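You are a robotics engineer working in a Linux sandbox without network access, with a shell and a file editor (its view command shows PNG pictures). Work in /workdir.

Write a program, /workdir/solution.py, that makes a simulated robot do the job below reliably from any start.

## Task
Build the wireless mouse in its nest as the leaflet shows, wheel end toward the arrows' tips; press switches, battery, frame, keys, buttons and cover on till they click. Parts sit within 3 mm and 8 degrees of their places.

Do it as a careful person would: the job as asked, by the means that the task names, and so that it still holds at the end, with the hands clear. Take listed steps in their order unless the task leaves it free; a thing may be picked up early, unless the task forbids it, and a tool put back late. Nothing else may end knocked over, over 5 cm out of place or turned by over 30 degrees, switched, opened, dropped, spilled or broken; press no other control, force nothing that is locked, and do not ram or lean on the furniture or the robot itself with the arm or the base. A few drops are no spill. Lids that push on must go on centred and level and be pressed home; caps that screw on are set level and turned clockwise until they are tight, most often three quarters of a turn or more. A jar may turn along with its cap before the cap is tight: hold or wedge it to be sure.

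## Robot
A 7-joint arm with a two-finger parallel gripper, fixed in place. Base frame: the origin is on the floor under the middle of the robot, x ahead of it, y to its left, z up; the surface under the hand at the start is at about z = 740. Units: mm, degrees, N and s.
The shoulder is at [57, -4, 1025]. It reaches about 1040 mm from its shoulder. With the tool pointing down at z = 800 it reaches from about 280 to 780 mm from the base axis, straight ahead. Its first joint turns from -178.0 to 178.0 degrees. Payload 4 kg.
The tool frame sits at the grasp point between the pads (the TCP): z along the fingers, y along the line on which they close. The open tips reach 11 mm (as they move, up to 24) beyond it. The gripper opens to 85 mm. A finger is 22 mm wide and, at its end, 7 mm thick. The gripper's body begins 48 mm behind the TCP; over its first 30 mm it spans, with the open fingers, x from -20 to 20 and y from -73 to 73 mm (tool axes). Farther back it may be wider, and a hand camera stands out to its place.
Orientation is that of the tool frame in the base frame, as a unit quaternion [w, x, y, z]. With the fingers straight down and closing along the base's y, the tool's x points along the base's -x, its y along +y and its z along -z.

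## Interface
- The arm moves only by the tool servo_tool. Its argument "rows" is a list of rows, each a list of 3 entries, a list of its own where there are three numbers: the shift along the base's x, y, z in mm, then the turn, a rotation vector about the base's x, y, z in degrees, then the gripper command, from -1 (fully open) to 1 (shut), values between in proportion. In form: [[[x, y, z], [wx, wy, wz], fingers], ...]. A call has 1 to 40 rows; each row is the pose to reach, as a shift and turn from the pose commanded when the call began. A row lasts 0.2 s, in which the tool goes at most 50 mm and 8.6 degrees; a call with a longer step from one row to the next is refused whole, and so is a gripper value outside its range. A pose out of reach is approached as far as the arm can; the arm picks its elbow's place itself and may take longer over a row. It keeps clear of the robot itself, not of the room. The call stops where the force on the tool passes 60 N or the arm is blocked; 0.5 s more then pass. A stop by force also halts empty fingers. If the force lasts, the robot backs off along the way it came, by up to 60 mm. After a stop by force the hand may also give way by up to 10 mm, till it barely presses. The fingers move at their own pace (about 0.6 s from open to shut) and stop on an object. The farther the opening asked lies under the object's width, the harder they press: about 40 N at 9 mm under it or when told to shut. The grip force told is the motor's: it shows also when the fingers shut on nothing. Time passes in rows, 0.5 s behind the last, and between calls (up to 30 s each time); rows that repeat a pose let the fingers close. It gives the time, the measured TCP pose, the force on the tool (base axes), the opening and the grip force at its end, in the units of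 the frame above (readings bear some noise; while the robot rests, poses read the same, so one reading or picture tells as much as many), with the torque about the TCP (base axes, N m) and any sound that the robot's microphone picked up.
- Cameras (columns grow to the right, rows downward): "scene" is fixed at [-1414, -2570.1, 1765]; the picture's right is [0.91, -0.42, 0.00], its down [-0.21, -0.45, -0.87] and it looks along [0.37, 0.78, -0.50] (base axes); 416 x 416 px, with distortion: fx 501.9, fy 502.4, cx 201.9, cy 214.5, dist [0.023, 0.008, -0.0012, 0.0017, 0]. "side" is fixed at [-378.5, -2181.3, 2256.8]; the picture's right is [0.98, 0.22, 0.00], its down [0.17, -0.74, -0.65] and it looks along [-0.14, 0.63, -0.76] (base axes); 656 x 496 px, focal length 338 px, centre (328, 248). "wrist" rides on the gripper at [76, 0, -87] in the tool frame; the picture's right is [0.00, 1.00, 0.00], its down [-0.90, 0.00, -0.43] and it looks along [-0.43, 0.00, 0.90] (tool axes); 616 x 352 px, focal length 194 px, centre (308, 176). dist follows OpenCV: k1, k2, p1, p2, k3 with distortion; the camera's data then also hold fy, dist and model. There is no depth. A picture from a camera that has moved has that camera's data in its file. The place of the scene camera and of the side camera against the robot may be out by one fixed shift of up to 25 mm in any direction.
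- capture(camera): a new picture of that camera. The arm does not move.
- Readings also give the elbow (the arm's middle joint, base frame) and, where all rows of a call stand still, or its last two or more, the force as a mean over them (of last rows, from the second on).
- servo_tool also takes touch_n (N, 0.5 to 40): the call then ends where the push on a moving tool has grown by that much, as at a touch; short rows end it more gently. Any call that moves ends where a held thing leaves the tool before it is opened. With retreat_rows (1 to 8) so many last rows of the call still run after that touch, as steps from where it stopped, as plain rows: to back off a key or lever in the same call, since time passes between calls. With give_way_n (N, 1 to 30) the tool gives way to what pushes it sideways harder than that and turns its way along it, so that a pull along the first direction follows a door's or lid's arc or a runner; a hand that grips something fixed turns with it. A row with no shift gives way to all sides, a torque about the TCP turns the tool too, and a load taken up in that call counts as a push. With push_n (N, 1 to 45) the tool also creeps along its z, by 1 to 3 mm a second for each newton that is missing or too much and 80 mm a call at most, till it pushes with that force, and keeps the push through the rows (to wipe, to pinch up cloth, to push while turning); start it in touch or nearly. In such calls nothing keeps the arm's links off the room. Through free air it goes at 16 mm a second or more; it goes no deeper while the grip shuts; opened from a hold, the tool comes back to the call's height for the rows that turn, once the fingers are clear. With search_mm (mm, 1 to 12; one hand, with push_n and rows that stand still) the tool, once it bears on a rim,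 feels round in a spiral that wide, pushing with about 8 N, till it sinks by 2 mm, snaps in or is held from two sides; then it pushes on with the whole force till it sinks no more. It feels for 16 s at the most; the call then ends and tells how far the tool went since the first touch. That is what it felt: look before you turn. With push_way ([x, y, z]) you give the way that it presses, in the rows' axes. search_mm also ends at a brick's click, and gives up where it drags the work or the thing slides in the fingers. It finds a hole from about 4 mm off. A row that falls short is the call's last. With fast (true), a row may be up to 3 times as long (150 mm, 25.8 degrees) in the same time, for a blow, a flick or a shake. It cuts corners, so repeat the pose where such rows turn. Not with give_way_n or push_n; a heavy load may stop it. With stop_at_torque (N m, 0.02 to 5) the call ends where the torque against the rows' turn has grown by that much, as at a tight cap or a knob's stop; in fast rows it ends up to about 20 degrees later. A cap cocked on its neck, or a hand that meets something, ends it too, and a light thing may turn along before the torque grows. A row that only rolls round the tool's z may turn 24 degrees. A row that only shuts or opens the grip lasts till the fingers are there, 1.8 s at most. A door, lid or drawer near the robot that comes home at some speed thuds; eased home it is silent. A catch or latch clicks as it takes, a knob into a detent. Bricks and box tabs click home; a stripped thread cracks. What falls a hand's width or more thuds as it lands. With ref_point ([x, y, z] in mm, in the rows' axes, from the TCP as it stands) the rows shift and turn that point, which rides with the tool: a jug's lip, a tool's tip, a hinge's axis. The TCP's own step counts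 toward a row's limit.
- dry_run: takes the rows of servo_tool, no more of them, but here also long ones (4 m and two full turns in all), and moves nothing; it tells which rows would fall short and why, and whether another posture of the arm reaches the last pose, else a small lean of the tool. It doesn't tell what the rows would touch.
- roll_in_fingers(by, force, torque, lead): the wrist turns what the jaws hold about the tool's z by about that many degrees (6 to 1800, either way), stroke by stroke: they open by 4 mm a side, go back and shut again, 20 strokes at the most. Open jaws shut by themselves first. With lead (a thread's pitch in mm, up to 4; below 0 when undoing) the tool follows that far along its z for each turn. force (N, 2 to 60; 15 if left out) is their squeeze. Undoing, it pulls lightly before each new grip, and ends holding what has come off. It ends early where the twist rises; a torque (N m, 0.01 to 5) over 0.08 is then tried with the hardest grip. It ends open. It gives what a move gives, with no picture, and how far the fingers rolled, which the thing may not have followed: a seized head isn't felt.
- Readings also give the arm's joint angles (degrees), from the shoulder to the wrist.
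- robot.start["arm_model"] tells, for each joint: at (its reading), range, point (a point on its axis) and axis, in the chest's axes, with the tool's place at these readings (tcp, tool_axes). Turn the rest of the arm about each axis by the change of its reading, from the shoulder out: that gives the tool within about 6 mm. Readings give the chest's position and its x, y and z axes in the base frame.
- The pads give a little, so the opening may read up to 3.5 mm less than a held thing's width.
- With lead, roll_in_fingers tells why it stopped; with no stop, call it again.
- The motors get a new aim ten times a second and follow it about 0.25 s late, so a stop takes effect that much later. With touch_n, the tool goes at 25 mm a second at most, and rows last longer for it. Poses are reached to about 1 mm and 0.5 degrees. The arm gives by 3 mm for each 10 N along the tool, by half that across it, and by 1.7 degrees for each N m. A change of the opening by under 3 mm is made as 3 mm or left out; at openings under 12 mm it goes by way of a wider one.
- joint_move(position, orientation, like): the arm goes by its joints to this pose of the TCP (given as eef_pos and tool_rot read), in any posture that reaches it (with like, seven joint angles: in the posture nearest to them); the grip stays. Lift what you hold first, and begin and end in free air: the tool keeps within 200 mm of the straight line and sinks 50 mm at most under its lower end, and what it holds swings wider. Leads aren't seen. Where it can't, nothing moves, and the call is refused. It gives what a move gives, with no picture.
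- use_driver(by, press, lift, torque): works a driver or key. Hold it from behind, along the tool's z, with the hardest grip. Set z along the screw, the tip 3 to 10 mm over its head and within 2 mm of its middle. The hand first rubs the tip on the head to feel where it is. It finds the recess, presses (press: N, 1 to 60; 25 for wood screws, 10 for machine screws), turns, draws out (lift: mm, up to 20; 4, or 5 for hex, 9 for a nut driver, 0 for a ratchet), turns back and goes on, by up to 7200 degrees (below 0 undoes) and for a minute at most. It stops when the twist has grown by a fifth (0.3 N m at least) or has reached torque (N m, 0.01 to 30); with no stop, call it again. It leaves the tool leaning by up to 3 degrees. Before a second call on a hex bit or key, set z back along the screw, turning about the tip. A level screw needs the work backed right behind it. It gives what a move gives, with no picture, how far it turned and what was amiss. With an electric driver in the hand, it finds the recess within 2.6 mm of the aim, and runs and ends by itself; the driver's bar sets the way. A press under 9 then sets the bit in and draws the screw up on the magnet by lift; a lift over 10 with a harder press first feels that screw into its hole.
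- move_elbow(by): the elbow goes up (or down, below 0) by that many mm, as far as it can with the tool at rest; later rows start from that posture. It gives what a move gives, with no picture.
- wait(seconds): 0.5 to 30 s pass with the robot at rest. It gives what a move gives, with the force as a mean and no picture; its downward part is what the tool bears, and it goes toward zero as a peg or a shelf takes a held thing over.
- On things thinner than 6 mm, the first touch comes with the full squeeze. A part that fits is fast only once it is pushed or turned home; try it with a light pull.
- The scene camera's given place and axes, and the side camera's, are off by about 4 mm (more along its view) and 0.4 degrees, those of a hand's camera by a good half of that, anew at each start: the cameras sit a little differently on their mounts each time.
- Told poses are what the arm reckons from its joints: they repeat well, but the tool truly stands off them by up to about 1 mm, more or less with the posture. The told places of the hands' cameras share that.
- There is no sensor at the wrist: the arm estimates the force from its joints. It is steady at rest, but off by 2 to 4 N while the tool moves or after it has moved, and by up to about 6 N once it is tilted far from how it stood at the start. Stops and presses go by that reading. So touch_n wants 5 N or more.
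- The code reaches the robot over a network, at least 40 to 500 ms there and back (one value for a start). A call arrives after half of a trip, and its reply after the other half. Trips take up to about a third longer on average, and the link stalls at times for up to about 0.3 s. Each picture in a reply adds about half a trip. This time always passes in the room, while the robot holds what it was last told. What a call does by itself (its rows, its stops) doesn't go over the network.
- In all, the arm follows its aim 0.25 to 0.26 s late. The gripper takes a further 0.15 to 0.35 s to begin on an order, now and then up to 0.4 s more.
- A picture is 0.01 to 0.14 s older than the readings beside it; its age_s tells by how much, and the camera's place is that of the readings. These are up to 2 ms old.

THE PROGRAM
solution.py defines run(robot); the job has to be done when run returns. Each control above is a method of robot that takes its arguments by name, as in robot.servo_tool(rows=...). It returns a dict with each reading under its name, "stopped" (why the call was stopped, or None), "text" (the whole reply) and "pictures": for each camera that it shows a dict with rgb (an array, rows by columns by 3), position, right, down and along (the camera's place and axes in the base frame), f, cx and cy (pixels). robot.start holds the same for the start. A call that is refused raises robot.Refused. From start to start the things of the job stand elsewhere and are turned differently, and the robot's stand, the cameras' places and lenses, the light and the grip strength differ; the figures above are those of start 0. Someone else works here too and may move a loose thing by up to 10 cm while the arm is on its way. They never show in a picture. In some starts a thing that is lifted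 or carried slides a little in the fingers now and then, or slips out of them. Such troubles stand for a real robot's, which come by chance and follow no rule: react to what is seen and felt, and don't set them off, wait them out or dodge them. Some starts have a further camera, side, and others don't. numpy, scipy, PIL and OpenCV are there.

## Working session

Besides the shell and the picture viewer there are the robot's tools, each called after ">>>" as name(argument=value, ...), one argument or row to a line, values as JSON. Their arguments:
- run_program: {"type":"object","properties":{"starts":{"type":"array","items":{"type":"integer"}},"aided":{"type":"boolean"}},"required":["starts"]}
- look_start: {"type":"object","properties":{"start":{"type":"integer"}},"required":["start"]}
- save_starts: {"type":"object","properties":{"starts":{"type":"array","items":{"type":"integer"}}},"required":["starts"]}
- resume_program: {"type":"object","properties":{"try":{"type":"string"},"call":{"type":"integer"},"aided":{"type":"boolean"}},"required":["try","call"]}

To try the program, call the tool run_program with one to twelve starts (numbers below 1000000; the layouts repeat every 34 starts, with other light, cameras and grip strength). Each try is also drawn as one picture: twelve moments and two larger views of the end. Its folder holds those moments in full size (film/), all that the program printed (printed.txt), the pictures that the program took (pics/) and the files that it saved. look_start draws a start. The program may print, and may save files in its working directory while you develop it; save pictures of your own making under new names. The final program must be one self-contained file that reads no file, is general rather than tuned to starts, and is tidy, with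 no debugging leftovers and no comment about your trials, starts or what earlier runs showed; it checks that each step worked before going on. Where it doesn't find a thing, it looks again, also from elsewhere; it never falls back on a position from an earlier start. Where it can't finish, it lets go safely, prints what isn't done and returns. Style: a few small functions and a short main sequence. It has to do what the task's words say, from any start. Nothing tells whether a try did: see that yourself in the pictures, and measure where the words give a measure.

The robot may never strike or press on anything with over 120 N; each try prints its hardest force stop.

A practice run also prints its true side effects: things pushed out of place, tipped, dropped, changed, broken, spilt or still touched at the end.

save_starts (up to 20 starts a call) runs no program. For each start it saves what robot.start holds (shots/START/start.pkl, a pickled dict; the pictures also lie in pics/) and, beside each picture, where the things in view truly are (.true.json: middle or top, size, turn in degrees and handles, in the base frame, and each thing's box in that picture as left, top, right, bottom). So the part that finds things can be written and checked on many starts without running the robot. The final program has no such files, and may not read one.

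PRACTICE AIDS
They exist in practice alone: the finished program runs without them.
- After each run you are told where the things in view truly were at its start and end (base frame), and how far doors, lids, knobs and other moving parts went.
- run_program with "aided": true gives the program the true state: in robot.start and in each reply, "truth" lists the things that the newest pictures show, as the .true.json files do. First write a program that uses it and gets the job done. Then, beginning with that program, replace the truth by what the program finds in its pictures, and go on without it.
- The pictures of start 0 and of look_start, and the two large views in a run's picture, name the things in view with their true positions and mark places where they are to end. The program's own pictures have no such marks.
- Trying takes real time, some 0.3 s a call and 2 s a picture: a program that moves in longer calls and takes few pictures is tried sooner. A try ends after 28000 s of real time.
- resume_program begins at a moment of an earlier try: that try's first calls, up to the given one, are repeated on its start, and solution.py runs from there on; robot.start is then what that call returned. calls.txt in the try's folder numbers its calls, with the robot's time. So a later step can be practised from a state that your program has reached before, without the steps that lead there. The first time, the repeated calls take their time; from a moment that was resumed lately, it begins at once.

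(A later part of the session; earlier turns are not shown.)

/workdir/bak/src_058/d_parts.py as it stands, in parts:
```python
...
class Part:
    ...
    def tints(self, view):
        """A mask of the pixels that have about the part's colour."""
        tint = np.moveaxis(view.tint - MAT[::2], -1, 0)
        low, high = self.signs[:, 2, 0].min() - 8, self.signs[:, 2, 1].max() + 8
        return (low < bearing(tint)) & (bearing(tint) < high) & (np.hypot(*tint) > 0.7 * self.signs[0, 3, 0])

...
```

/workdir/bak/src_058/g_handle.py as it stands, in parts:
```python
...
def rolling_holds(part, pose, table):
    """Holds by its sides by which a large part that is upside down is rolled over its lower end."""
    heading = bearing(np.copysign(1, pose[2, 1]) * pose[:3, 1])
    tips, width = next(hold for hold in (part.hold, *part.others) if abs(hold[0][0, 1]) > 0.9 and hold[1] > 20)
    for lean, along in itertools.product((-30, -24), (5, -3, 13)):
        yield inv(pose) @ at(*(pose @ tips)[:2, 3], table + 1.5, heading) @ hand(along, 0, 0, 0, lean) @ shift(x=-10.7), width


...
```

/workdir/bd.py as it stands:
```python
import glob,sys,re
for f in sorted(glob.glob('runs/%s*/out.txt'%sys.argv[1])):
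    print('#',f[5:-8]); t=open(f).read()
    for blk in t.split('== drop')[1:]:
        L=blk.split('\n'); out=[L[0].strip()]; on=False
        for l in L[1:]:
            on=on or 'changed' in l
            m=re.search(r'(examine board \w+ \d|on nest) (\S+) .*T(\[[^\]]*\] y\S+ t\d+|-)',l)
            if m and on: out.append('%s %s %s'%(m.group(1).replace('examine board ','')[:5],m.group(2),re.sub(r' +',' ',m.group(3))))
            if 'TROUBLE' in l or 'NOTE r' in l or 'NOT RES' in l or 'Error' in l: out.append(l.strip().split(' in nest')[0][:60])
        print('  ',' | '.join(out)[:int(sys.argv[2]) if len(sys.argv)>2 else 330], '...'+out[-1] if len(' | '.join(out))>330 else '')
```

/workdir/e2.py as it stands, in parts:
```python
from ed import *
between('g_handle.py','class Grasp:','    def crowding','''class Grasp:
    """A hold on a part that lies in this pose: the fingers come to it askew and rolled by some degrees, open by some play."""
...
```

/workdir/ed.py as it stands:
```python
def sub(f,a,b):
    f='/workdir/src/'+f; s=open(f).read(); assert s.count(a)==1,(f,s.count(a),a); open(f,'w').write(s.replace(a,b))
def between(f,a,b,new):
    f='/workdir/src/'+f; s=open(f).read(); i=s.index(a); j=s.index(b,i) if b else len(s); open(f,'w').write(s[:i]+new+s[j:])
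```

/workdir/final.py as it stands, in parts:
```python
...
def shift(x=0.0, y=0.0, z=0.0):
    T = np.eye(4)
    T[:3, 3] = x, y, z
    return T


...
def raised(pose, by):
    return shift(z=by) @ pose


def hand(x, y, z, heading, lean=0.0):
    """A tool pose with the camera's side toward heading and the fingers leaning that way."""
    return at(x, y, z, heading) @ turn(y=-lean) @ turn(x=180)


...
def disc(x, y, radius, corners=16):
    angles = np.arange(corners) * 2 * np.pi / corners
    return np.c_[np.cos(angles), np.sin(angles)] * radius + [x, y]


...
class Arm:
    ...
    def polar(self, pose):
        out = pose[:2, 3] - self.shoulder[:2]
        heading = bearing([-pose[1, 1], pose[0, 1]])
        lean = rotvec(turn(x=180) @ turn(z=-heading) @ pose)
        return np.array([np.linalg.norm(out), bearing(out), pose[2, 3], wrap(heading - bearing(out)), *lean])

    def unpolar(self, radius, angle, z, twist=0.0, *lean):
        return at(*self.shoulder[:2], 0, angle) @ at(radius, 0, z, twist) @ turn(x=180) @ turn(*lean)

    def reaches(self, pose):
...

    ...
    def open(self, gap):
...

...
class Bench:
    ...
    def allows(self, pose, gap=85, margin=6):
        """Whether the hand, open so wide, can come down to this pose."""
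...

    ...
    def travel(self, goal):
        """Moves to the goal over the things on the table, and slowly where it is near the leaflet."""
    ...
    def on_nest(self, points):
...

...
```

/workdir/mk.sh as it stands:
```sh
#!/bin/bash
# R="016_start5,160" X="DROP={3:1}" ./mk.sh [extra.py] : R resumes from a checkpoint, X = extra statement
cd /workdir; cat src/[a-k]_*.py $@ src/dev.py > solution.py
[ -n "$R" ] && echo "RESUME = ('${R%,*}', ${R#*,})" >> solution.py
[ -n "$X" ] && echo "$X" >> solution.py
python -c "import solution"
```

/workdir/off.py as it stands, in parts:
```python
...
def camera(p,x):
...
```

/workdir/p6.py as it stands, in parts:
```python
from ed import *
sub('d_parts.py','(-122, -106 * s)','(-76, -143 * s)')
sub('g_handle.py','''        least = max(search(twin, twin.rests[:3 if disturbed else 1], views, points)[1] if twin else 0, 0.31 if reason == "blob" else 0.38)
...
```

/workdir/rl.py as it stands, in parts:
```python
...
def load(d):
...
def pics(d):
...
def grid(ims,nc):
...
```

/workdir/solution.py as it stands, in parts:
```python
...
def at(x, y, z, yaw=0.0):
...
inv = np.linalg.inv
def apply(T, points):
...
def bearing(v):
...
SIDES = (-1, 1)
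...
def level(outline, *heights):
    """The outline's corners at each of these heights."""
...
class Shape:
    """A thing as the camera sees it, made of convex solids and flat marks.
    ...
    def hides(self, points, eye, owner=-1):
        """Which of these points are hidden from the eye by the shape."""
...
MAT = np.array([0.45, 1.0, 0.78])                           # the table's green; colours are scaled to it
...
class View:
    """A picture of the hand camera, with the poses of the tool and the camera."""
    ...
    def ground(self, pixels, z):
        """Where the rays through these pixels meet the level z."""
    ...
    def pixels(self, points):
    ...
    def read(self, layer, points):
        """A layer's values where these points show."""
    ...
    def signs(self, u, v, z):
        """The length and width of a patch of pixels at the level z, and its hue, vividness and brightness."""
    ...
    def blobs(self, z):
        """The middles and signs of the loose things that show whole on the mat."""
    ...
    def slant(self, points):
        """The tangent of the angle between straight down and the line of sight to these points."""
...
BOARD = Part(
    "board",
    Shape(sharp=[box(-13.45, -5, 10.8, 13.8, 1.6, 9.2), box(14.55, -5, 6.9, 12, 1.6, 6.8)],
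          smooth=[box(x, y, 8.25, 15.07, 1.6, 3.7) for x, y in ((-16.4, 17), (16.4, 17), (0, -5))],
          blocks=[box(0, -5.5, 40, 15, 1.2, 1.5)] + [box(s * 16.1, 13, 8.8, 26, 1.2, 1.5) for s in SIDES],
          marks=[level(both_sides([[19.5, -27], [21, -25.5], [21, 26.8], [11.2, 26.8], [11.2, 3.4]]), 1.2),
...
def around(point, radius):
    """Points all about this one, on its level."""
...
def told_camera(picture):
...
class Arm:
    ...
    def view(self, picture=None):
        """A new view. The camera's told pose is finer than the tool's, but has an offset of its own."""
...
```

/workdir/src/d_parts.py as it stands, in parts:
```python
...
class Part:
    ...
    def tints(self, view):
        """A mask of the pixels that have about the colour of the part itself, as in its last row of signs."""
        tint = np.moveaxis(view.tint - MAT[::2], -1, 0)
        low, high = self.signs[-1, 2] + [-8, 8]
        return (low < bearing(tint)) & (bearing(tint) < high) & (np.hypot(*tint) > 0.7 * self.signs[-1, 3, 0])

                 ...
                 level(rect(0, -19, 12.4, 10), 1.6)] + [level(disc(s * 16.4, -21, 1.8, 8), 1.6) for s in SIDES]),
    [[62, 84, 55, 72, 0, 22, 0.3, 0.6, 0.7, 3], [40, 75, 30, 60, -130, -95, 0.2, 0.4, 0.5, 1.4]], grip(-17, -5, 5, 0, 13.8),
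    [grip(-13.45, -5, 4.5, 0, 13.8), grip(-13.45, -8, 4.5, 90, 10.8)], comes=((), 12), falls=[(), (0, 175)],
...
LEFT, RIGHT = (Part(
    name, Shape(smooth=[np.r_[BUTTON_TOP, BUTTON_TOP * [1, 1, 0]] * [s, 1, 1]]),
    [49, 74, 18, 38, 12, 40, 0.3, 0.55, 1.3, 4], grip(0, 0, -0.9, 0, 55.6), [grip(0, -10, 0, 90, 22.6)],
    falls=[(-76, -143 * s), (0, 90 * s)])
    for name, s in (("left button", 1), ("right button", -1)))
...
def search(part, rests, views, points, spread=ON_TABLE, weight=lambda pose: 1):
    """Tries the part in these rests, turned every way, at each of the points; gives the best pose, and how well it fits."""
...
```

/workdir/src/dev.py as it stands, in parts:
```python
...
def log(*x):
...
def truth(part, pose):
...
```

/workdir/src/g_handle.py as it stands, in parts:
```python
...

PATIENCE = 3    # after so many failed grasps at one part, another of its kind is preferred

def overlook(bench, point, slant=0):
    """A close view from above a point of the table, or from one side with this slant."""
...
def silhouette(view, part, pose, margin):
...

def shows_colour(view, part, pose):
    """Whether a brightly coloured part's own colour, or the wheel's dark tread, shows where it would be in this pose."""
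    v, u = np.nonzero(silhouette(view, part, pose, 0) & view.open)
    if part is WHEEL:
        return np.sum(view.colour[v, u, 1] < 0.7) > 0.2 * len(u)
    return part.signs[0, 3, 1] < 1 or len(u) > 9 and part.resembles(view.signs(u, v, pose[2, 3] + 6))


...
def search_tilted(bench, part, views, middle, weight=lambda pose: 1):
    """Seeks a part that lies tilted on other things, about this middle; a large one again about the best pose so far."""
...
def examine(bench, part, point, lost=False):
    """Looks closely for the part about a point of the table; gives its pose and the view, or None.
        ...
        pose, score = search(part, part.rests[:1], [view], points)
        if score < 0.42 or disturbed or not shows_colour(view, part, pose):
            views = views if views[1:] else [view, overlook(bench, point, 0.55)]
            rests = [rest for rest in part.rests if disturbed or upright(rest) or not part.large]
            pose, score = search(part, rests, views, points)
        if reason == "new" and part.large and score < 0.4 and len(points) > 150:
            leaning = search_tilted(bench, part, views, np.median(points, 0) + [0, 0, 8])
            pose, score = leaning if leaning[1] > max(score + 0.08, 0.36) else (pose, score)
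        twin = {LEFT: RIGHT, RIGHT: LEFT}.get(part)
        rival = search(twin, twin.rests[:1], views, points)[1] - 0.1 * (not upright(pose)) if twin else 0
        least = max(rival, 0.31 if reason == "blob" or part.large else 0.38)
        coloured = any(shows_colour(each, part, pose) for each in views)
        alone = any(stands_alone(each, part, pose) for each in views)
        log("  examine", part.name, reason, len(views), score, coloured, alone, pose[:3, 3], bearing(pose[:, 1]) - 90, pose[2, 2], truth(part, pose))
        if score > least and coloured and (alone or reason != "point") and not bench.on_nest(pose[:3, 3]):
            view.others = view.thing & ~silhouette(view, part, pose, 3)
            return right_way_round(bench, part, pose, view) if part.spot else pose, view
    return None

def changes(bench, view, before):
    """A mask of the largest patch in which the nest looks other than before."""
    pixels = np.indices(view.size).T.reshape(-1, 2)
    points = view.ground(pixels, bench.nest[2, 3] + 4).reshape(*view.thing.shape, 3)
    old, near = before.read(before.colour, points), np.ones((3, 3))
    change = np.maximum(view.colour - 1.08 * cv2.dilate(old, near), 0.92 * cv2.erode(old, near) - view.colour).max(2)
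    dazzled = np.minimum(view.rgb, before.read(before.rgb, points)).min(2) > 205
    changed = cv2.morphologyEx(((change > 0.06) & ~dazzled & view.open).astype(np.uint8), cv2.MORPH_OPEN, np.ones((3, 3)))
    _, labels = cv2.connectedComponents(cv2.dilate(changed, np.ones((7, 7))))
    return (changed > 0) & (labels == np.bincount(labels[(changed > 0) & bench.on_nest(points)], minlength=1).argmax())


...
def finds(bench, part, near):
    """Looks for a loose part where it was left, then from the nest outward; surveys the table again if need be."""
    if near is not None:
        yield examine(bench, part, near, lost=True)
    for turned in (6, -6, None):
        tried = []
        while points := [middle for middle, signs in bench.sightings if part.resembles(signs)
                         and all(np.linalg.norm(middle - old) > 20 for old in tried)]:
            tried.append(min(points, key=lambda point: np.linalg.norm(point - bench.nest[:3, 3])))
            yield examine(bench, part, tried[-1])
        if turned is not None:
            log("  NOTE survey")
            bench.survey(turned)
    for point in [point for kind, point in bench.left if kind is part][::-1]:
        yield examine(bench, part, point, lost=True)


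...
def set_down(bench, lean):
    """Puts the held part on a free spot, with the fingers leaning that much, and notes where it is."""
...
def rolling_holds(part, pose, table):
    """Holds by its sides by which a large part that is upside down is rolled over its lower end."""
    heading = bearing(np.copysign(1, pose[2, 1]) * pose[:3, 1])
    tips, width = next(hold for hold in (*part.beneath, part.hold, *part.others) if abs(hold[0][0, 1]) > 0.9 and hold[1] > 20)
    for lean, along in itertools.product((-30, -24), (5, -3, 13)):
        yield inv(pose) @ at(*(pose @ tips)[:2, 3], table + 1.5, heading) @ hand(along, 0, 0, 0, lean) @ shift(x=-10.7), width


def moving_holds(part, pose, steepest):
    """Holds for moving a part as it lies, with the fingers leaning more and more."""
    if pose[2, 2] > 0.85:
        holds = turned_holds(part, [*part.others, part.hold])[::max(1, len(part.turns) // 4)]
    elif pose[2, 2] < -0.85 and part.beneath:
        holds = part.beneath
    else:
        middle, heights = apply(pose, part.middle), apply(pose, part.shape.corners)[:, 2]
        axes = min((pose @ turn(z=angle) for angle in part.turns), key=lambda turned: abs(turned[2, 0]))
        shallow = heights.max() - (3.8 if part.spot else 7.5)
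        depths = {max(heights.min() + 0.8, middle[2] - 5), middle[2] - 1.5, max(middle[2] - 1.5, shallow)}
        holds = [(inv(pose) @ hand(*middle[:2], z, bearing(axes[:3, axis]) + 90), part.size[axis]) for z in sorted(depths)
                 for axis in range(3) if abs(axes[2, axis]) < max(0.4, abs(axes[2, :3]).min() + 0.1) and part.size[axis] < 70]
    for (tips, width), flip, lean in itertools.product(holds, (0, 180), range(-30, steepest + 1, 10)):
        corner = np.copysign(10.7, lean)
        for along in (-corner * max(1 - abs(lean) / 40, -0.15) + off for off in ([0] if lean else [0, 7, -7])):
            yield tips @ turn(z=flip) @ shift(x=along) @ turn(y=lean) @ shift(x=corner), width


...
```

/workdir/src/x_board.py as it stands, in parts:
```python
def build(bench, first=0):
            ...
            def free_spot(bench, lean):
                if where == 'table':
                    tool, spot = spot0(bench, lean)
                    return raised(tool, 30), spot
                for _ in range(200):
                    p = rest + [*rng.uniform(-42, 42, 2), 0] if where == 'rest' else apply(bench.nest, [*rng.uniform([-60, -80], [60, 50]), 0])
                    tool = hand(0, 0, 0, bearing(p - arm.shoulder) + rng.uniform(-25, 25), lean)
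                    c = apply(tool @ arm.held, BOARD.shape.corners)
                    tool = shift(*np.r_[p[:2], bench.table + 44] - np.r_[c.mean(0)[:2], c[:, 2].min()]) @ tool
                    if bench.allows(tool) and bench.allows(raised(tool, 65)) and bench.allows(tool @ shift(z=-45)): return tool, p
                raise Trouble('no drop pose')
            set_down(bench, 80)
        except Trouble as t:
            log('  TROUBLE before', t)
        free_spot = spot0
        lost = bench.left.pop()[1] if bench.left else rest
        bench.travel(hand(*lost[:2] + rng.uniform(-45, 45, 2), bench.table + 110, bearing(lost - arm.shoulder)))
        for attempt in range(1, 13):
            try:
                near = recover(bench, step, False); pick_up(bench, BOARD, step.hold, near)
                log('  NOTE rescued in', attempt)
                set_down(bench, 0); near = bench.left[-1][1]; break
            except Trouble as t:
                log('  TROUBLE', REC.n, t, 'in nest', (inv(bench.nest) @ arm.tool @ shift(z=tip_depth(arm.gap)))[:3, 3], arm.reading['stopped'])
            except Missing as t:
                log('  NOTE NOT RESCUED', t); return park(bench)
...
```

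```bash
cd /workdir; cat > gb.py <<'F'
import sys,glob,numpy as np,cv2,pickle
from rl import *
import solution as S
from multiprocessing import Pool
def green(v):
    d=v.tint-S.MAT[::2]
    return cv2.morphologyEx(((d[...,1]<-0.12)&(d[...,0]<0.03)).astype(np.uint8),cv2.MORPH_OPEN,np.ones((2,2)))>0
plate=np.array([(x,y,1.4) for x in np.arange(-18,19,3) for y in np.arange(-24,25,3) if not (abs(x)<13 and y>1) and not (abs(x)<8 and y<-12)])
def one(d):
    out=[]; P=pics(d)
    for p in P[:int(sys.argv[2])]:
        T=[t for t in p['truth'] or [] if t['name'] in ('mouse board','trackball board')]
        v=S.View(p,S.told_camera(p)@S.inv(S.MOUNT),S.MOUNT,p['last']['finger_gap']); g=green(v)
        v.loose=cv2.morphologyEx(g.astype(np.uint8),cv2.MORPH_CLOSE,np.ones((5,5)))>0
        B=[(m,s) for m,s in v.blobs(746) if s[0]>20]
        for m,s in B:
            t=min(T,key=lambda t:np.linalg.norm(m[:2]-t['centre'][:2]),default=None)
            k='none' if t is None or np.linalg.norm(m[:2]-t['centre'][:2])>30 else 'decoy' if t['name'][0]=='t' else 'flipped' if t['tilt']>150 else 'flat' if t['centre'][2]<747 else 'rest' if t['centre'][2]<759 else 'other'
            out.append((k,s))
        for t in T:
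            if t['name'][0]=='m' and t['tilt']<3 and t['centre'][2]<759:
                pose=S.at(*t['centre'][:2],t['foot_top_z'][0],t['yaw']); pts=S.apply(pose,plate)
                if v.read(v.open,pts).all() and v.slant(pts).max()<1.1:
                    out.append(('seen',np.array([any(np.linalg.norm(m[:2]-t['centre'][:2])<25 and s[0]>35 and s[1]>25 for m,s in B)])))
                    if v.camera[2,3]<910:
                        sh=~S.Shape(sharp=[h.points for h in S.BOARD.shape.hulls[:2]]).hides(plate+[0,0,.3],S.apply(S.inv(pose),v.camera[:3,3]))
                        out.append(('cover',np.array([max(v.read(v.loose,pts[sh]+[a,b,0]).mean() for a in (-2,0,2) for b in (-2,0,2))])))
    return out
if __name__=='__main__':
    ds=[d[5:] for pat in sys.argv[1].split(',') for d in sorted(glob.glob('runs/%s_*'%pat)) if glob.glob(d+'/rec.pkl')]
    R=sum(Pool(4).map(one,ds),[])
    for k in sorted({k for k,_ in R}):
        A=np.array([s for kk,s in R if kk==k],float); print(k,len(A),A.mean(0) if k=='seen' else ''); print(np.percentile(A,[2,10,50,90,98],axis=0).T.round(2).tolist())
F
python gb.py 062 200; python gb.py 043,058 34
```

```text
cover 67 
[[0.0, 0.24, 0.52, 0.75, 0.78]]
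decoy 80 
[[20.21, 20.56, 22.98, 28.98, 60.36], [6.78, 12.63, 14.47, 21.45, 23.48], [-107.31, -101.67, -95.37, -90.06, -83.73], [0.17, 0.17, 0.18, 0.2, 0.23], [0.68, 0.81, 0.91, 0.95, 0.96]]
flat 115 
[[20.25, 20.7, 43.03, 57.24, 62.68], [7.26, 7.8, 16.04, 35.9, 50.23], [-121.17, -118.01, -108.96, -101.28, -86.37], [0.15, 0.19, 0.22, 0.24, 0.27], [0.56, 0.63, 0.75, 0.87, 0.89]]
flipped 46 
[[24.36, 29.31, 50.84, 57.47, 59.12], [5.66, 15.0, 35.65, 48.4, 49.88], [-115.91, -112.66, -102.9, -86.57, -81.31], [0.14, 0.15, 0.19, 0.25, 0.27], [0.77, 0.89, 0.96, 1.16, 1.18]]
none 47 
[[20.1, 20.29, 22.15, 25.54, 38.3], [5.71, 7.2, 10.12, 14.68, 15.96], [-108.02, -104.02, -92.15, -85.42, -83.04], [0.14, 0.15, 0.16, 0.21, 0.23], [0.61, 0.67, 0.93, 1.03, 1.04]]
other 13 
[[48.64, 58.05, 64.64, 67.68, 69.64], [10.62, 15.68, 27.23, 43.95, 45.28], [-114.35, -114.09, -111.02, -104.17, -99.16], [0.19, 0.22, 0.24, 0.28, 0.28], [0.52, 0.52, 0.56, 0.66, 0.74]]
rest 40 
[[20.13, 20.43, 24.59, 56.81, 64.06], [4.7, 5.76, 7.35, 20.07, 37.91], [-112.83, -109.32, -100.73, -92.42, -87.93], [0.17, 0.18, 0.2, 0.23, 0.24], [0.59, 0.64, 0.73, 0.84, 0.92]]
seen 144 [0.12]
[[0.0, 0.0, 0.0, 1.0, 1.0]]
cover 16 
[[0.02, 0.18, 0.47, 0.64, 0.65]]
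decoy 3 
[[20.44, 20.57, 21.21, 21.22, 21.22], [10.38, 10.55, 11.41, 12.08, 12.21], [-103.46, -103.29, -102.45, -94.73, -93.19], [0.19, 0.19, 0.21, 0.21, 0.21], [0.92, 0.92, 0.93, 0.94, 0.94]]
none 29 
[[20.05, 20.2, 21.54, 28.6, 34.57], [6.5, 7.14, 9.4, 11.06, 13.76], [-108.38, -106.31, -98.41, -90.5, -81.53], [0.15, 0.17, 0.19, 0.21, 0.22], [0.57, 0.61, 0.77, 1.0, 1.04]]
rest 123 
[[20.18, 21.12, 23.96, 57.39, 66.42], [5.09, 5.69, 7.81, 22.35, 37.91], [-112.64, -109.61, -100.15, -88.55, -83.71], [0.16, 0.18, 0.2, 0.23, 0.24], [0.59, 0.63, 0.74, 0.83, 0.89]]
seen 106 [0.03]
[[0.0, 0.0, 0.0, 0.0, 0.9]]
```

```bash
cd /workdir && cat > gb2.py <<'F'
import sys,glob,numpy as np,cv2
from rl import *
import solution as S
ims=[]
for d in ['062_start244','062_start26','062_start272','062_start5','062_start73','062_start12']:
    P=pics(d); got={}
    for p in P:
        v=None
        for t in p['truth'] or []:
            k='decoy' if t['name']=='trackball board' else None if t['name']!='mouse board' else 'flip' if t['tilt']>150 else ('flat' if p['position'][2]<910 else 'flatfar') if t['centre'][2]<747 else None
            if k and k not in got and (k!='decoy' or p['position'][2]<910):
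                v=v or S.View(p,S.told_camera(p)@S.inv(S.MOUNT),S.MOUNT,p['last']['finger_gap']); c=np.array(t['centre'],float)
                if v.read(v.open,S.around(c,30)).all() and v.slant(c)<0.8:
                    u,w=v.pixels(c); h=int(45*194/np.linalg.norm(c-v.camera[:3,3])); 
                    if min(u,w)<h or w+h>352: continue
                    dd=v.tint-S.MAT[::2]; sl=np.s_[w-h:w+h,u-h:u+h]
                    m=np.dstack([v.thing*255,np.clip(-dd[...,1]*1000,0,255)*(dd[...,0]<0.05),0*v.thing]).astype(np.uint8)
                    got[k]=np.hstack([cv2.resize(x[sl],(150,150),interpolation=cv2.INTER_NEAREST) for x in (p['rgb'],m)])
    ims+=[got.get(k,np.zeros((150,300,3),np.uint8)) for k in ('flat','flatfar','flip','decoy')]
cv2.imwrite('v/z.png',grid(ims,4)[...,::-1])
F
python gb2.py
```

```text
(no output)
```

View /workdir/v/z.png

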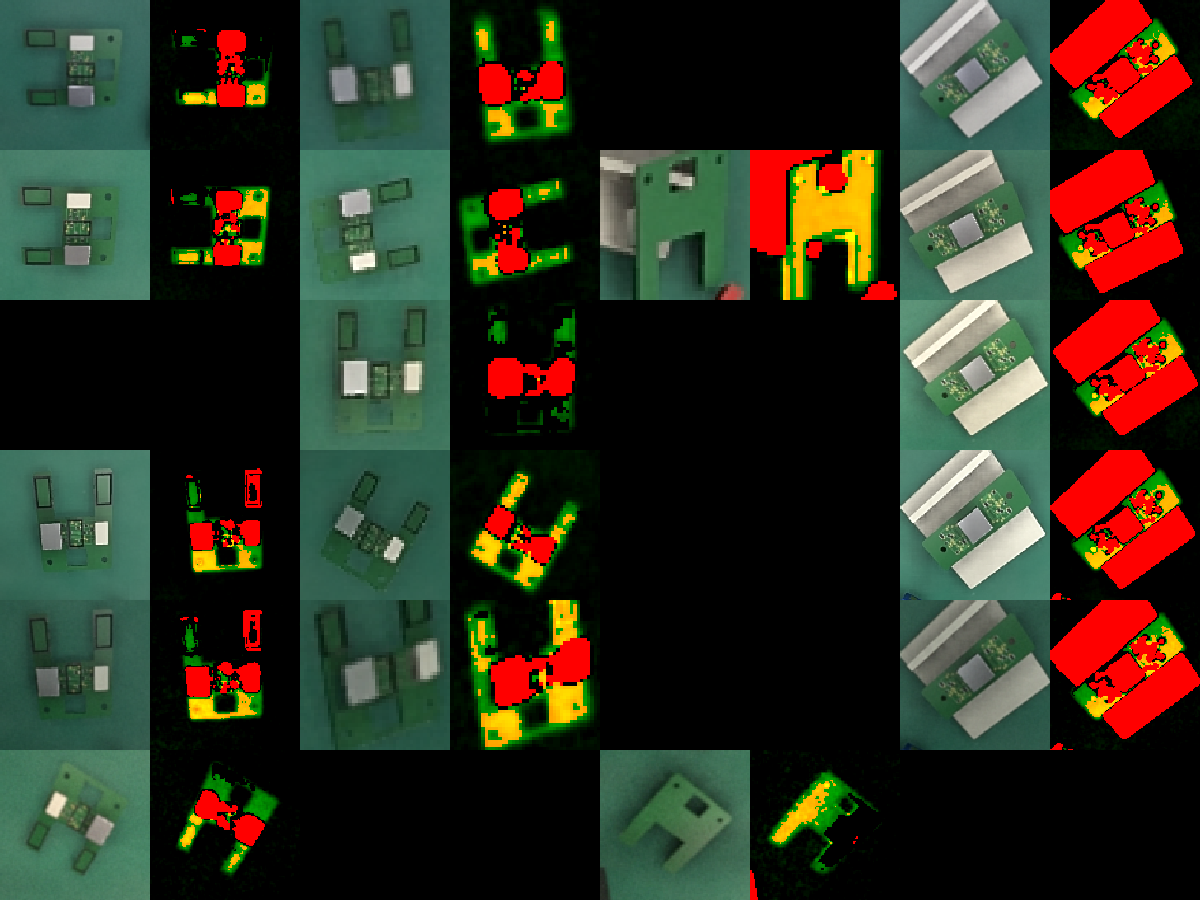

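```bash
cd /workdir && cp bak/src_058/g_handle.py src/g_handle.py && python - <<'F'
from ed import *
sub('d_parts.py','''        """A mask of the pixels that have about the colour of the part itself, as in its last row of signs."""''','''        """A mask of the pixels that have about the part's colour."""''')
sub('d_parts.py','''        low, high = self.signs[-1, 2] + [-8, 8]
        return (low < bearing(tint)) & (bearing(tint) < high) & (np.hypot(*tint) > 0.7 * self.signs[-1, 3, 0])''','''        low, high = self.signs[:, 2, 0].min() - 8, self.signs[:, 2, 1].max() + 8
        return (low < bearing(tint)) & (bearing(tint) < high) & (np.hypot(*tint) > 0.7 * self.signs[0, 3, 0])''')
sub('d_parts.py','[[62, 84, 55, 72, 0, 22, 0.3, 0.6, 0.7, 3], [40, 75, 30, 60, -130, -95, 0.2, 0.4, 0.5, 1.4]]','[62, 84, 55, 72, 0, 22, 0.3, 0.6, 0.7, 3]')
sub('g_handle.py','for hold in (part.hold, *part.others) if abs','for hold in (*part.beneath, part.hold, *part.others) if abs')
sub('g_handle.py','''[::max(1, len(part.turns) // 4)]
    else:''','''[::max(1, len(part.turns) // 4)]
    elif pose[2, 2] < -0.85 and part.beneath:
        holds = part.beneath
    else:''')
sub('g_handle.py','''def shows_colour(view, part, pose):
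    """Whether a brightly coloured part's own colour, or the wheel's dark tread, shows where it would be in this pose."""
''','''def greenness(view, pose):
    """The share of the board's bare corners that, in this pose, don't show the colour of a light thing."""
    bare = [(s * x, y) for s in SIDES for x in (14, 16.5, 19) for y in (-25, -17, -14, 7, 12, 17, 22)]
    return 1 - view.read(BOARD.tints(view) & (view.colour[..., 1] > 0.9), apply(pose, level(bare, 1.6))).mean()


def shows_colour(view, part, pose):
    """Whether a brightly coloured part's colour, the board's green or the wheel's tread shows where it would in this pose."""
    if part is BOARD:
        return greenness(view, pose) > 0.8
''')
F
./mk.sh; cat > gb3.py <<'F'
import sys,glob,numpy as np,cv2,time
from rl import *
import solution as S
from multiprocessing import Pool
B=S.BOARD
def one(d):
    out=[]; seen=[]
    for p in pics(d)[:int(sys.argv[2])]:
        if p['position'][2]>905 or p['last']['finger_gap']<80: continue
        v=S.View(p,S.told_camera(p)@S.inv(S.MOUNT),S.MOUNT,85); g=v.ground(v.centre[None],745)[0]
        for t in p['truth'] or []:
            c=np.array(t['centre'],float); k=t['name']
            if k not in('mouse board','trackball board','board rest') or np.linalg.norm((c-g)[:2])>110 or not v.read(v.open,S.around(c,25)).all(): continue
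            if k=='board rest' and any(u['name'][-5:]=='board' and np.linalg.norm(c[:2]-u['centre'][:2])<60 for u in p['truth']): continue
            if k=='mouse board':
                if c[2]>758: continue
                k='flip' if t['tilt']>150 else 'tilt' if t['tilt']>4 else 'flat' if c[2]<747 else 'onrest'
            key=(k,tuple(c//10))
            if seen.count(key)>=2: continue
            seen.append(key); w=lambda pose:S.greenness(v,pose)**3
            pose,sc=S.search(B,B.rests if k!='onrest' else B.rests[:1],[v],S.around(np.r_[c[:2],740],14))
            out.append((k,sc,S.greenness(v,pose),np.linalg.norm((S.apply(pose,B.middle)-c)[:2])))
    return out
if __name__=='__main__':
    ds=[d[5:] for pat in sys.argv[1].split(',') for d in sorted(glob.glob('runs/%s_*'%pat)) if glob.glob(d+'/rec.pkl')]
    R=sum(Pool(4).map(one,ds),[])
    for k in sorted({r[0] for r in R}):
        A=np.array([r[1:] for r in R if r[0]==k]); print(k,len(A),np.percentile(A,[0,10,50,90,100],axis=0).T.round(2).tolist())
F
time python gb3.py 062 300; python gb3.py 039,043,058 38
```

```text
board rest 13 [[0.3, 0.33, 0.42, 0.49, 0.49], [0.0, 0.0, 0.0, 0.23, 0.67], [4.85, 8.37, 10.55, 12.93, 13.08]]
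flat 32 [[0.41, 0.46, 0.52, 0.58, 0.6], [0.36, 0.88, 1.0, 1.0, 1.0], [0.27, 0.43, 1.76, 4.82, 8.63]]
flip 9 [[0.42, 0.45, 0.55, 0.65, 0.67], [1.0, 1.0, 1.0, 1.0, 1.0], [0.3, 0.35, 0.78, 6.39, 6.52]]
onrest 10 [[0.35, 0.38, 0.53, 0.61, 0.62], [0.74, 0.78, 0.92, 1.0, 1.0], [1.15, 1.84, 3.23, 5.63, 9.03]]
trackball board 12 [[0.27, 0.29, 0.38, 0.43, 0.45], [0.14, 0.17, 0.35, 0.54, 0.57], [2.38, 4.38, 9.49, 13.72, 13.95]]
flat 4 [[0.51, 0.54, 0.61, 0.64, 0.64], [0.95, 0.96, 0.99, 1.0, 1.0], [1.75, 1.93, 2.95, 4.68, 5.16]]
onrest 31 [[0.36, 0.39, 0.54, 0.61, 0.73], [0.62, 0.81, 0.95, 1.0, 1.0], [0.41, 1.58, 2.81, 5.19, 9.14]]
real	0m45.892s
user	1m27.892s
sys	0m1.864s
```

```bash
cd /workdir && python - <<'F'
from ed import *
sub('g_handle.py','return greenness(view, pose) > 0.8','return greenness(view, pose) > 0.62')
sub('g_handle.py','''def changes(bench, view, before):''','''def seek_board(bench, point):
    """Seeks the board by its edges all about a point, since off its rest it hardly stands out from the mat."""
    with contextlib.suppress(Trouble):
        view, points = overlook(bench, point), around(np.r_[point[:2], bench.table], 95)[::2]
        points = points[view.read(cv2.dilate((view.loose & view.open).astype(np.uint8), np.ones((25, 25))), points) > 0]
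        if not len(points):
            return None
        pose, score = search(BOARD, BOARD.rests[1:], [view], points, weight=lambda pose: greenness(view, pose) ** 3)
        log("  examine board wide 1", score, greenness(view, pose), len(points), truth(BOARD, pose))
        if score < 0.25 or not shows_colour(view, BOARD, pose):
            return None
        middle = apply(pose, BOARD.middle)
        views = [view := overlook(bench, middle), overlook(bench, middle, 0.55)]
        pose, score = search(BOARD, BOARD.rests, views, around(np.r_[middle[:2], bench.table], 12))
        if score < 0.45:
            pose, score = search_tilted(bench, BOARD, views, middle + [0, 0, 8], lambda pose: greenness(view, pose) ** 3)
        log("  examine board close 2", score, greenness(view, pose), truth(BOARD, pose))
        if score > 0.36 and shows_colour(view, BOARD, pose) and not bench.on_nest(pose[:3, 3]):
            view.others = view.thing & ~silhouette(view, BOARD, pose, 3)
            return pose, view
    return None


def changes(bench, view, before):''')
sub('g_handle.py','''        yield examine(bench, part, near, lost=True)
    for turned''','''        yield examine(bench, part, near, lost=True)
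        if part is BOARD:
            yield from (seek_board(bench, near + off) for off in level([(0, 0), *disc(0, 0, 120, 6)], 0))
    for turned''')
F
sed -n '/^def finds/,/^def locate/p' src/g_handle.py; sed -i 's/print(k,len(A),np.percentile/print(k,len(A),np.sort(A[A[:,0]>0.45,1])[:6].round(2),np.percentile/' gb3.py; ./mk.sh; python gb3.py 039,043,058,036,034,062 36
python - <<'F'
import re
s=open('/workdir/src/x_board.py').read()
s=s.replace("bench.table + 44]","bench.table + 50]").replace("if bench.allows(tool) and bench.allows(raised(tool, 65)) and bench.allows(tool @ shift(z=-45)): return tool, p","if bench.allows(tool) and bench.allows(raised(tool, 65)) and arm.reaches(raised(tool, 105)): return tool, p")
s=s.replace("        bench.travel(hand(*lost[:2] + rng.uniform(-45, 45, 2), bench.table + 110, bearing(lost - arm.shoulder)))\n","""        r, a = arm.polar(shift(*lost[:2] + rng.uniform(-45, 45, 2)))[:2]
        with contextlib.suppress(Trouble): bench.travel(arm.unpolar(np.clip(r, 380, 640), a, bench.table + 110))
""").replace("            set_down(bench, 80)\n","            set_down(bench, rng.uniform(56, 68))\n")
open('/workdir/src/x_board.py','w').write(s)
F
./mk.sh src/x_board.py
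```

```text
def finds(bench, part, near):
    """Looks for a loose part where it was left, then from the nest outward; surveys the table again if need be."""
    if near is not None:
        yield examine(bench, part, near, lost=True)
        if part is BOARD:
            yield from (seek_board(bench, near + off) for off in level([(0, 0), *disc(0, 0, 120, 6)], 0))
    for turned in (6, -6, None):
        tried = []
        while points := [middle for middle, signs in bench.sightings if part.resembles(signs)
                         and all(np.linalg.norm(middle - old) > 20 for old in tried)]:
            tried.append(min(points, key=lambda point: np.linalg.norm(point - bench.nest[:3, 3])))
            yield examine(bench, part, tried[-1])
        if turned is not None:
            log("  NOTE survey")
            bench.survey(turned)
    for point in [point for kind, point in bench.left if kind is part][::-1]:
        yield examine(bench, part, point, lost=True)


def locate(bench, part, near):
onrest 42 [0.62 0.71 0.74 0.76 0.79 0.81] [[0.35, 0.39, 0.53, 0.62, 0.79], [0.62, 0.79, 0.93, 1.0, 1.0], [0.41, 1.16, 2.72, 4.44, 9.14]]
```

```bash
cd /workdir && python - <<'F'
from ed import *
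sub('g_handle.py','''    """Whether a brightly coloured part's colour, the board's green or the wheel's tread shows where it would in this pose."""
    if part is BOARD:
        return greenness(view, pose) > 0.62
''','''    """Whether a brightly coloured part's own colour, or the wheel's dark tread, shows where it would be in this pose."""
''')
sub('g_handle.py','''        twin = {LEFT: RIGHT, RIGHT: LEFT}.get(part)
''','''        if part is BOARD and score < 0.5 and max(greenness(each, pose) for each in views) < GREEN:
            continue
        twin = {LEFT: RIGHT, RIGHT: LEFT}.get(part)
''')
sub('g_handle.py','if score < 0.25 or not shows_colour(view, BOARD, pose):','if score < 0.25 or greenness(view, pose) < GREEN:')
sub('g_handle.py','if score > 0.36 and shows_colour(view, BOARD, pose) and','if score > 0.36 and greenness(view, pose) > GREEN and')
s=open('src/g_handle.py').read(); i=s.index('PATIENCE = 3'); j=s.index('\n',i)
open('src/g_handle.py','w').write(s[:j]+"\nGREEN = 0.62    # the greenness that tells the board from a bare rest and from another product's board"+s[j:])
F
grep -h "examine board blob 1" runs/0[345]*/out.txt | awk '{print $5}' | sort -n | awk '{a[NR]=$1} END{print NR,a[1],a[2],a[3],a[5],a[int(NR/2)],a[NR]}'; sed -i 's/rng.uniform(56, 68)/rng.uniform(58, 68)/' src/x_board.py; ./mk.sh src/x_board.py
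```

```text
55 0.56 0.59 0.6 0.6 0.65 0.73
```

>>> run_program(
  starts=[244,272,26,5],
  aided=true,
)

```text
start 244: the program ran to its end; ended at 559 s after 273 calls; force stops 0; side effects: none; picture: runs/063_start244/film.png
truly, at the start (base frame, mm): mouse bottom middle [436.0, 44.0, 749.0], turned 5.0 degrees; sensor lens middle [571.0, 264.0, 746.0], turned 166.0 degrees; mouse board middle [637.0, 133.0, 757.0], turned -68.0 degrees; scroll wheel middle [505.0, 196.0, 758.0], turned 5.0 degrees; micro switch middle [501.0, 305.0, 743.0], turned -40.0 degrees; battery pack middle [656.0, -331.0, 746.0], turned -16.0 degrees; mouse frame middle [564.0, -135.0, 748.0], turned -90.0 degrees; speed key middle [450.0, -150.0, 743.0], turned 86.0 degrees; left mouse button middle [696.0, -142.0, 748.0], turned -179.0 degrees; right mouse button middle [333.0, -318.0, 748.0], turned 171.0 degrees; palm cover middle [384.0, -210.0, 748.0], turned -53.0 degrees; trackball board middle [594.0, -435.0, 757.0], turned -90.0 degrees; board rest middle [594.0, -435.0, 746.0], turned -90.0 degrees
truly, at the end (base frame, mm): mouse bottom middle [584.0, -21.0, 759.0], turned -90.0 degrees; sensor lens middle [581.0, -21.0, 759.0], turned 92.0 degrees; mouse board middle [574.0, -278.0, 745.0], turned 7.0 degrees; scroll wheel middle [505.0, 196.0, 758.0], turned 5.0 degrees; brass weight middle [481.0, -127.0, 747.0], turned -90.0 degrees; brass weight middle [642.0, -151.0, 747.0], turned 94.0 degrees; micro switch middle [501.0, 305.0, 743.0], turned -40.0 degrees; micro switch middle [655.0, -84.0, 743.0], turned 92.0 degrees; battery pack middle [656.0, -331.0, 746.0], turned -16.0 degrees; mouse frame middle [564.0, -135.0, 748.0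], turned -90.0 degrees; speed key middle [450.0, -150.0, 743.0], turned 86.0 degrees; speed key middle [679.0, -205.0, 743.0], turned 136.0 degrees; left mouse button middle [696.0, -142.0, 748.0], turned -179.0 degrees; right mouse button middle [333.0, -318.0, 748.0], turned 171.0 degrees; palm cover middle [384.0, -210.0, 748.0], turned -53.0 degrees; wheel stand middle [505.0, 196.0, 750.0], turned -85.0 degrees

start 272: the program ran to its end; ended at 992 s after 428 calls; force stops 0; side effects: none; picture: runs/063_start272/film.png
truly, at the start (base frame, mm): mouse bottom middle [510.0, 145.0, 749.0], turned 113.0 degrees; sensor lens middle [459.0, 3.0, 746.0], turned -115.0 degrees; mouse board middle [547.0, 258.0, 757.0], turned -62.0 degrees; scroll wheel middle [691.0, 359.0, 758.0], turned -13.0 degrees; brass weight middle [658.0, -66.0, 747.0], turned -118.0 degrees; brass weight middle [666.0, -121.0, 747.0], turned -48.0 degrees; micro switch middle [370.0, 338.0, 743.0], turned 28.0 degrees; micro switch middle [461.0, 55.0, 743.0], turned -140.0 degrees; battery pack middle [745.0, -314.0, 746.0], turned -8.0 degrees; mouse frame middle [564.0, -85.0, 748.0], turned -90.0 degrees; speed key middle [383.0, -223.0, 743.0], turned 13.0 degrees; left mouse button middle [674.0, -210.0, 748.0], turned -45.0 degrees; right mouse button middle [358.0, -40.0, 748.0], turned -69.0 degrees; palm cover middle [572.0, -198.0, 748.0], turned -76.0 degrees; board rest middle [540.0, 254.0, 746.0], turned -62.0 degrees; wheel stand middle [691.0, 359.0, 750.0], turned -103.0 degrees
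truly, at the end (base frame, mm): mouse bottom middle [584.0, 30.0, 759.0], turned -90.0 degrees; sensor lens middle [581.0, 30.0, 759.0], turned 90.0 degrees; mouse board middle [492.0, 153.0, 745.0], turned 19.0 degrees; brass weight middle [296.0, -267.0, 747.0], turned -128.0 degrees; brass weight middle [658.0, -66.0, 747.0], turned -118.0 degrees; brass weight middle [666.0, -121.0, 747.0], turned -48.0 degrees; micro switch middle [370.0, 338.0, 743.0], turned 28.0 degrees; micro switch middle [461.0, 55.0, 743.0], turned -140.0 degrees; micro switch middle [649.0, 101.0, 743.0], turned -14.0 degrees; mouse frame middle [564.0, -85.0, 748.0], turned -90.0 degrees; speed key middle [383.0, -223.0, 743.0], turned 13.0 degrees; left mouse button middle [674.0, -210.0, 748.0], turned -45.0 degrees; right mouse button middle [358.0, -40.0, 748.0], turned -69.0 degrees; palm cover middle [572.0, -198.0, 748.0], turned -76.0 degrees; board rest middle [540.0, 254.0, 746.0], turned -62.0 degrees; mouse leaflet middle [814.0, 50.0, 873.0], turned -87.0 degrees

start 26: the program ran to its end; ended at 1026 s after 408 calls; force stops 0; side effects: none; picture: runs/063_start26/film.png
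truly, at the start (base frame, mm): mouse bottom middle [208.0, 505.0, 749.0], turned 84.0 degrees; sensor lens middle [428.0, 808.0, 746.0], turned 113.0 degrees; mouse board middle [309.0, 653.0, 757.0], turned -18.0 degrees; scroll wheel middle [259.0, 737.0, 758.0], turned 72.0 degrees; micro switch middle [378.0, 787.0, 743.0], turned 105.0 degrees; micro switch middle [350.0, 582.0, 743.0], turned -19.0 degrees; battery pack middle [607.0, 393.0, 746.0], turned 1.0 degrees; mouse frame middle [517.0, 410.0, 748.0], turned -45.0 degrees; speed key middle [563.0, 134.0, 743.0], turned 72.0 degrees; left mouse button middle [596.0, 236.0, 748.0], turned -82.0 degrees; right mouse button middle [353.0, 325.0, 748.0], turned 33.0 degrees; palm cover middle [315.0, 425.0, 748.0], turned -128.0 degrees; trackball board middle [763.0, 218.0, 757.0], turned -45.0 degrees
truly, at the end (base frame, mm): mouse bottom middle [462.0, 505.0, 759.0], turned -45.0 degrees; mouse board middle [540.0, 361.0, 745.0], turned 37.0 degrees; brass weight middle [480.0, 330.0, 747.0], turned -136.0 degrees; micro switch middle [130.0, 599.0, 743.0], turned 91.0 degrees; micro switch middle [350.0, 582.0, 743.0], turned -19.0 degrees; mouse frame middle [559.0, 472.0, 748.0], turned -42.0 degrees; speed key middle [563.0, 134.0, 743.0], turned 72.0 degrees; left mouse button middle [596.0, 236.0, 748.0], turned -82.0 degrees; right mouse button middle [353.0, 325.0, 748.0], turned 33.0 degrees; palm cover middle [315.0, 425.0, 748.0], turned -128.0 degrees; trackball board middle [763.0, 218.0, 757.0], turned -45.0 degrees; board rest middle [763.0, 218.0, 746.0], turned -45.0 degrees

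start 5: the program ran to its end; ended at 653 s after 323 calls; force stops 0; side effects: none; picture: runs/063_start5/film.png
truly, at the start (base frame, mm): mouse bottom middle [400.0, -112.0, 749.0], turned 117.0 degrees; mouse board middle [467.0, 130.0, 757.0], turned -83.0 degrees; scroll wheel middle [603.0, 294.0, 758.0], turned -25.0 degrees; brass weight middle [530.0, 111.0, 747.0], turned -101.0 degrees; brass weight middle [614.0, -159.0, 747.0], turned 99.0 degrees; brass weight middle [538.0, -251.0, 747.0], turned -130.0 degrees; micro switch middle [404.0, 232.0, 743.0], turned -62.0 degrees; micro switch middle [505.0, -81.0, 743.0], turned 71.0 degrees; battery pack middle [524.0, -303.0, 746.0], turned 108.0 degrees; mouse frame middle [628.0, -74.0, 748.0], turned -91.0 degrees; speed key middle [393.0, 9.0, 743.0], turned -106.0 degrees; speed key middle [528.0, -176.0, 743.0], turned -104.0 degrees; left mouse button middle [434.0, -349.0, 748.0], turned 81.0 degrees; right mouse button middle [634.0, -264.0, 748.0], turned -146.0 degrees; palm cover middle [294.0, -221.0, 748.0], turned -48.0 degrees; trackball board middle [544.0, -385.0, 757.0], turned -90.0 degrees
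truly, at the end (base frame, mm): mouse bottom middle [534.0, 30.0, 759.0], turned -90.0 degrees; sensor lens middle [531.0, 30.0, 759.0], turned -89.0 degrees; mouse board middle [588.0, 137.0, 745.0], turned 15.0 degrees; scroll wheel middle [603.0, 294.0, 758.0], turned -25.0 degrees; brass weight middle [530.0, 111.0, 747.0], turned -101.0 degrees; brass weight middle [614.0, -159.0, 747.0], turned 99.0 degrees; brass weight middle [538.0, -251.0, 747.0], turned -130.0 degrees; micro switch middle [362.0, 275.0, 743.0], turned 128.0 degrees; micro switch middle [404.0, 232.0, 743.0], turned -62.0 degrees; micro switch middle [505.0, -81.0, 743.0], turned 71.0 degrees; battery pack middle [524.0, -303.0, 746.0], turned 108.0 degrees; mouse frame middle [628.0, -74.0, 748.0], turned -91.0 degrees; speed key middle [393.0, 9.0, 743.0], turned -106.0 degrees; speed key middle [528.0, -176.0, 743.0], turned -104.0 degrees; left mouse button middle [434.0, -349.0, 748.0], turned 81.0 degrees; right mouse button middle [634.0, -264.0, 748.0], turned -146.0 degrees
```

```bash
cd /workdir; python bd.py 063 300
```

```text
# 063_start244
   rest call 93 | point 0.22 [-27.4 -15.5 -1.9] y167 t0 | new 2 0.46 [-0.1 -0.5 -1.1] y1 t0 | NOTE rescued in 1 
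   table call 134 | TROUBLE before it slipped out of the fingers | point 0.08 [-33.3 337.4 -1.9] y-9 t0 | new 2 0.15 [ 25.4 399.3 -1.9] y106 t0 | wide  0.18 - | wide  0.22 [ 66. 421.3 -1.1] y-167 t0 | wide  0.17 - | wide  0.34 - | wide  0.19 - | wide  0.32 [ 6.5 155.7 -1.9] y-94 t0 | close 0.34 [ 15.9  ...NOTE NOT RESCUED no board is to be seen
# 063_start26
   rest call 114 | point 0.16 [-25.6 12.3 -1.4] y-2 t168 | wide  0.52 [ 0.2 -0.9 -1.4] y178 t168 | close 0.73 [-0.6 0.1 1.6] y179 t168 | point 0.57 [ 0.2 0.2 -0.7] y-0 t0 | NOTE rescued in 1 
   table call 183 | point 0.2 [-26.6 -8.8 -0.7] y-178 t0 | new 2 0.72 [-0.5 0.1 0.3] y0 t0 | NOTE rescued in 1 
   nest call 227 | on ne 0.67 [-0.4 0.3 1. ] y-3 t19 | point 0.6 [-0.9 -0.1 -0.7] y0 t0 | NOTE rescued in 1 
   rest call 284 | point 0.16 [-53. 2. -7.4] y-61 t11 | new 2 0.45 [-0.5 1.8 -7.4] y1 t11 | point 0.6 [-0.2 0.1 -0.7] y0 t0 | NOTE rescued in 1 
   nest call 345 | on ne 0.7 [-0.3 0.5 1. ] y0 t9 | point 0.58 [-0.3 -0.3 -0.7] y0 t0 | NOTE rescued in 1 
# 063_start272
   rest call 125 | wide  0.35 [-30.5 -79.1 -0.4] y-149 t0 | wide  0.32 [113.1 11.5 -1.2] y-17 t0 | wide  0.53 [-0.4 -0.3 -0.4] y0 t0 | close 0.63 [-0.4 -0.3 -0.4] y0 t0 | NOTE rescued in 1 
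   table call 176 | point 0.23 [ -6.2 -17. -1.2] y-5 t0 | new 2 0.71 [-0. -0.1 0.9] y-0 t0 | NOTE rescued in 1 
   nest call 227 | on ne 0.67 [1.2 0.7 0.6] y1 t22 | point 0.58 [ 0.1 -0.2 -0.4] y-0 t0 | NOTE rescued in 1 
   rest call 284 | point 0.61 [ 0. 0.7 -0.4] y0 t0 | NOTE rescued in 1 
   nest call 328 | on ne 0.78 [ 0. -0.5 1.7] y-180 t163 | TROUBLE 373 it slipped out of the fingers | point 0.21 [16.5 5.9 -0.2] y180 t175 | wide  0.59 [-0. -0.1 -0.2] y180 t175 | close 0.55 [-0. 0.5 -0.2] y180 t175 | point 0.54 [-0.3 0.1 -0.4] y-0 t0 | NOTE rescued in 2 
# 063_start5
   rest call 102 | TROUBLE before no drop pose | NOTE rescued in 1 
   table call 140 | point 0.13 [ 22.9 -20.7 12.5] y4 t175 | new 2 0.19 [114. -63.1 0.5] y-42 t175 | wide  0.78 [-0.4 -0.8 -0.2] y180 t175 | close 0.6 [-0.2 -0.5 -0.2] y180 t175 | point 0.61 [-0.1 -0.2 -0.5] y-1 t0 | NOTE rescued in 1 
   nest call 213 | TROUBLE before no drop pose | point 0.58 [-0.8 0.2 -0.5] y-0 t0 | NOTE rescued in 1 
   rest call 249 | TROUBLE before the fingers missed it | point 0.19 [-11. 33.1 -0.5] y178 t0 | new 2 0.66 [-0.3 -0.4 -0.5] y-0 t0 | NOTE rescued in 1 
   nest call 283 | TROUBLE before no drop pose | NOTE rescued in 1 
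```

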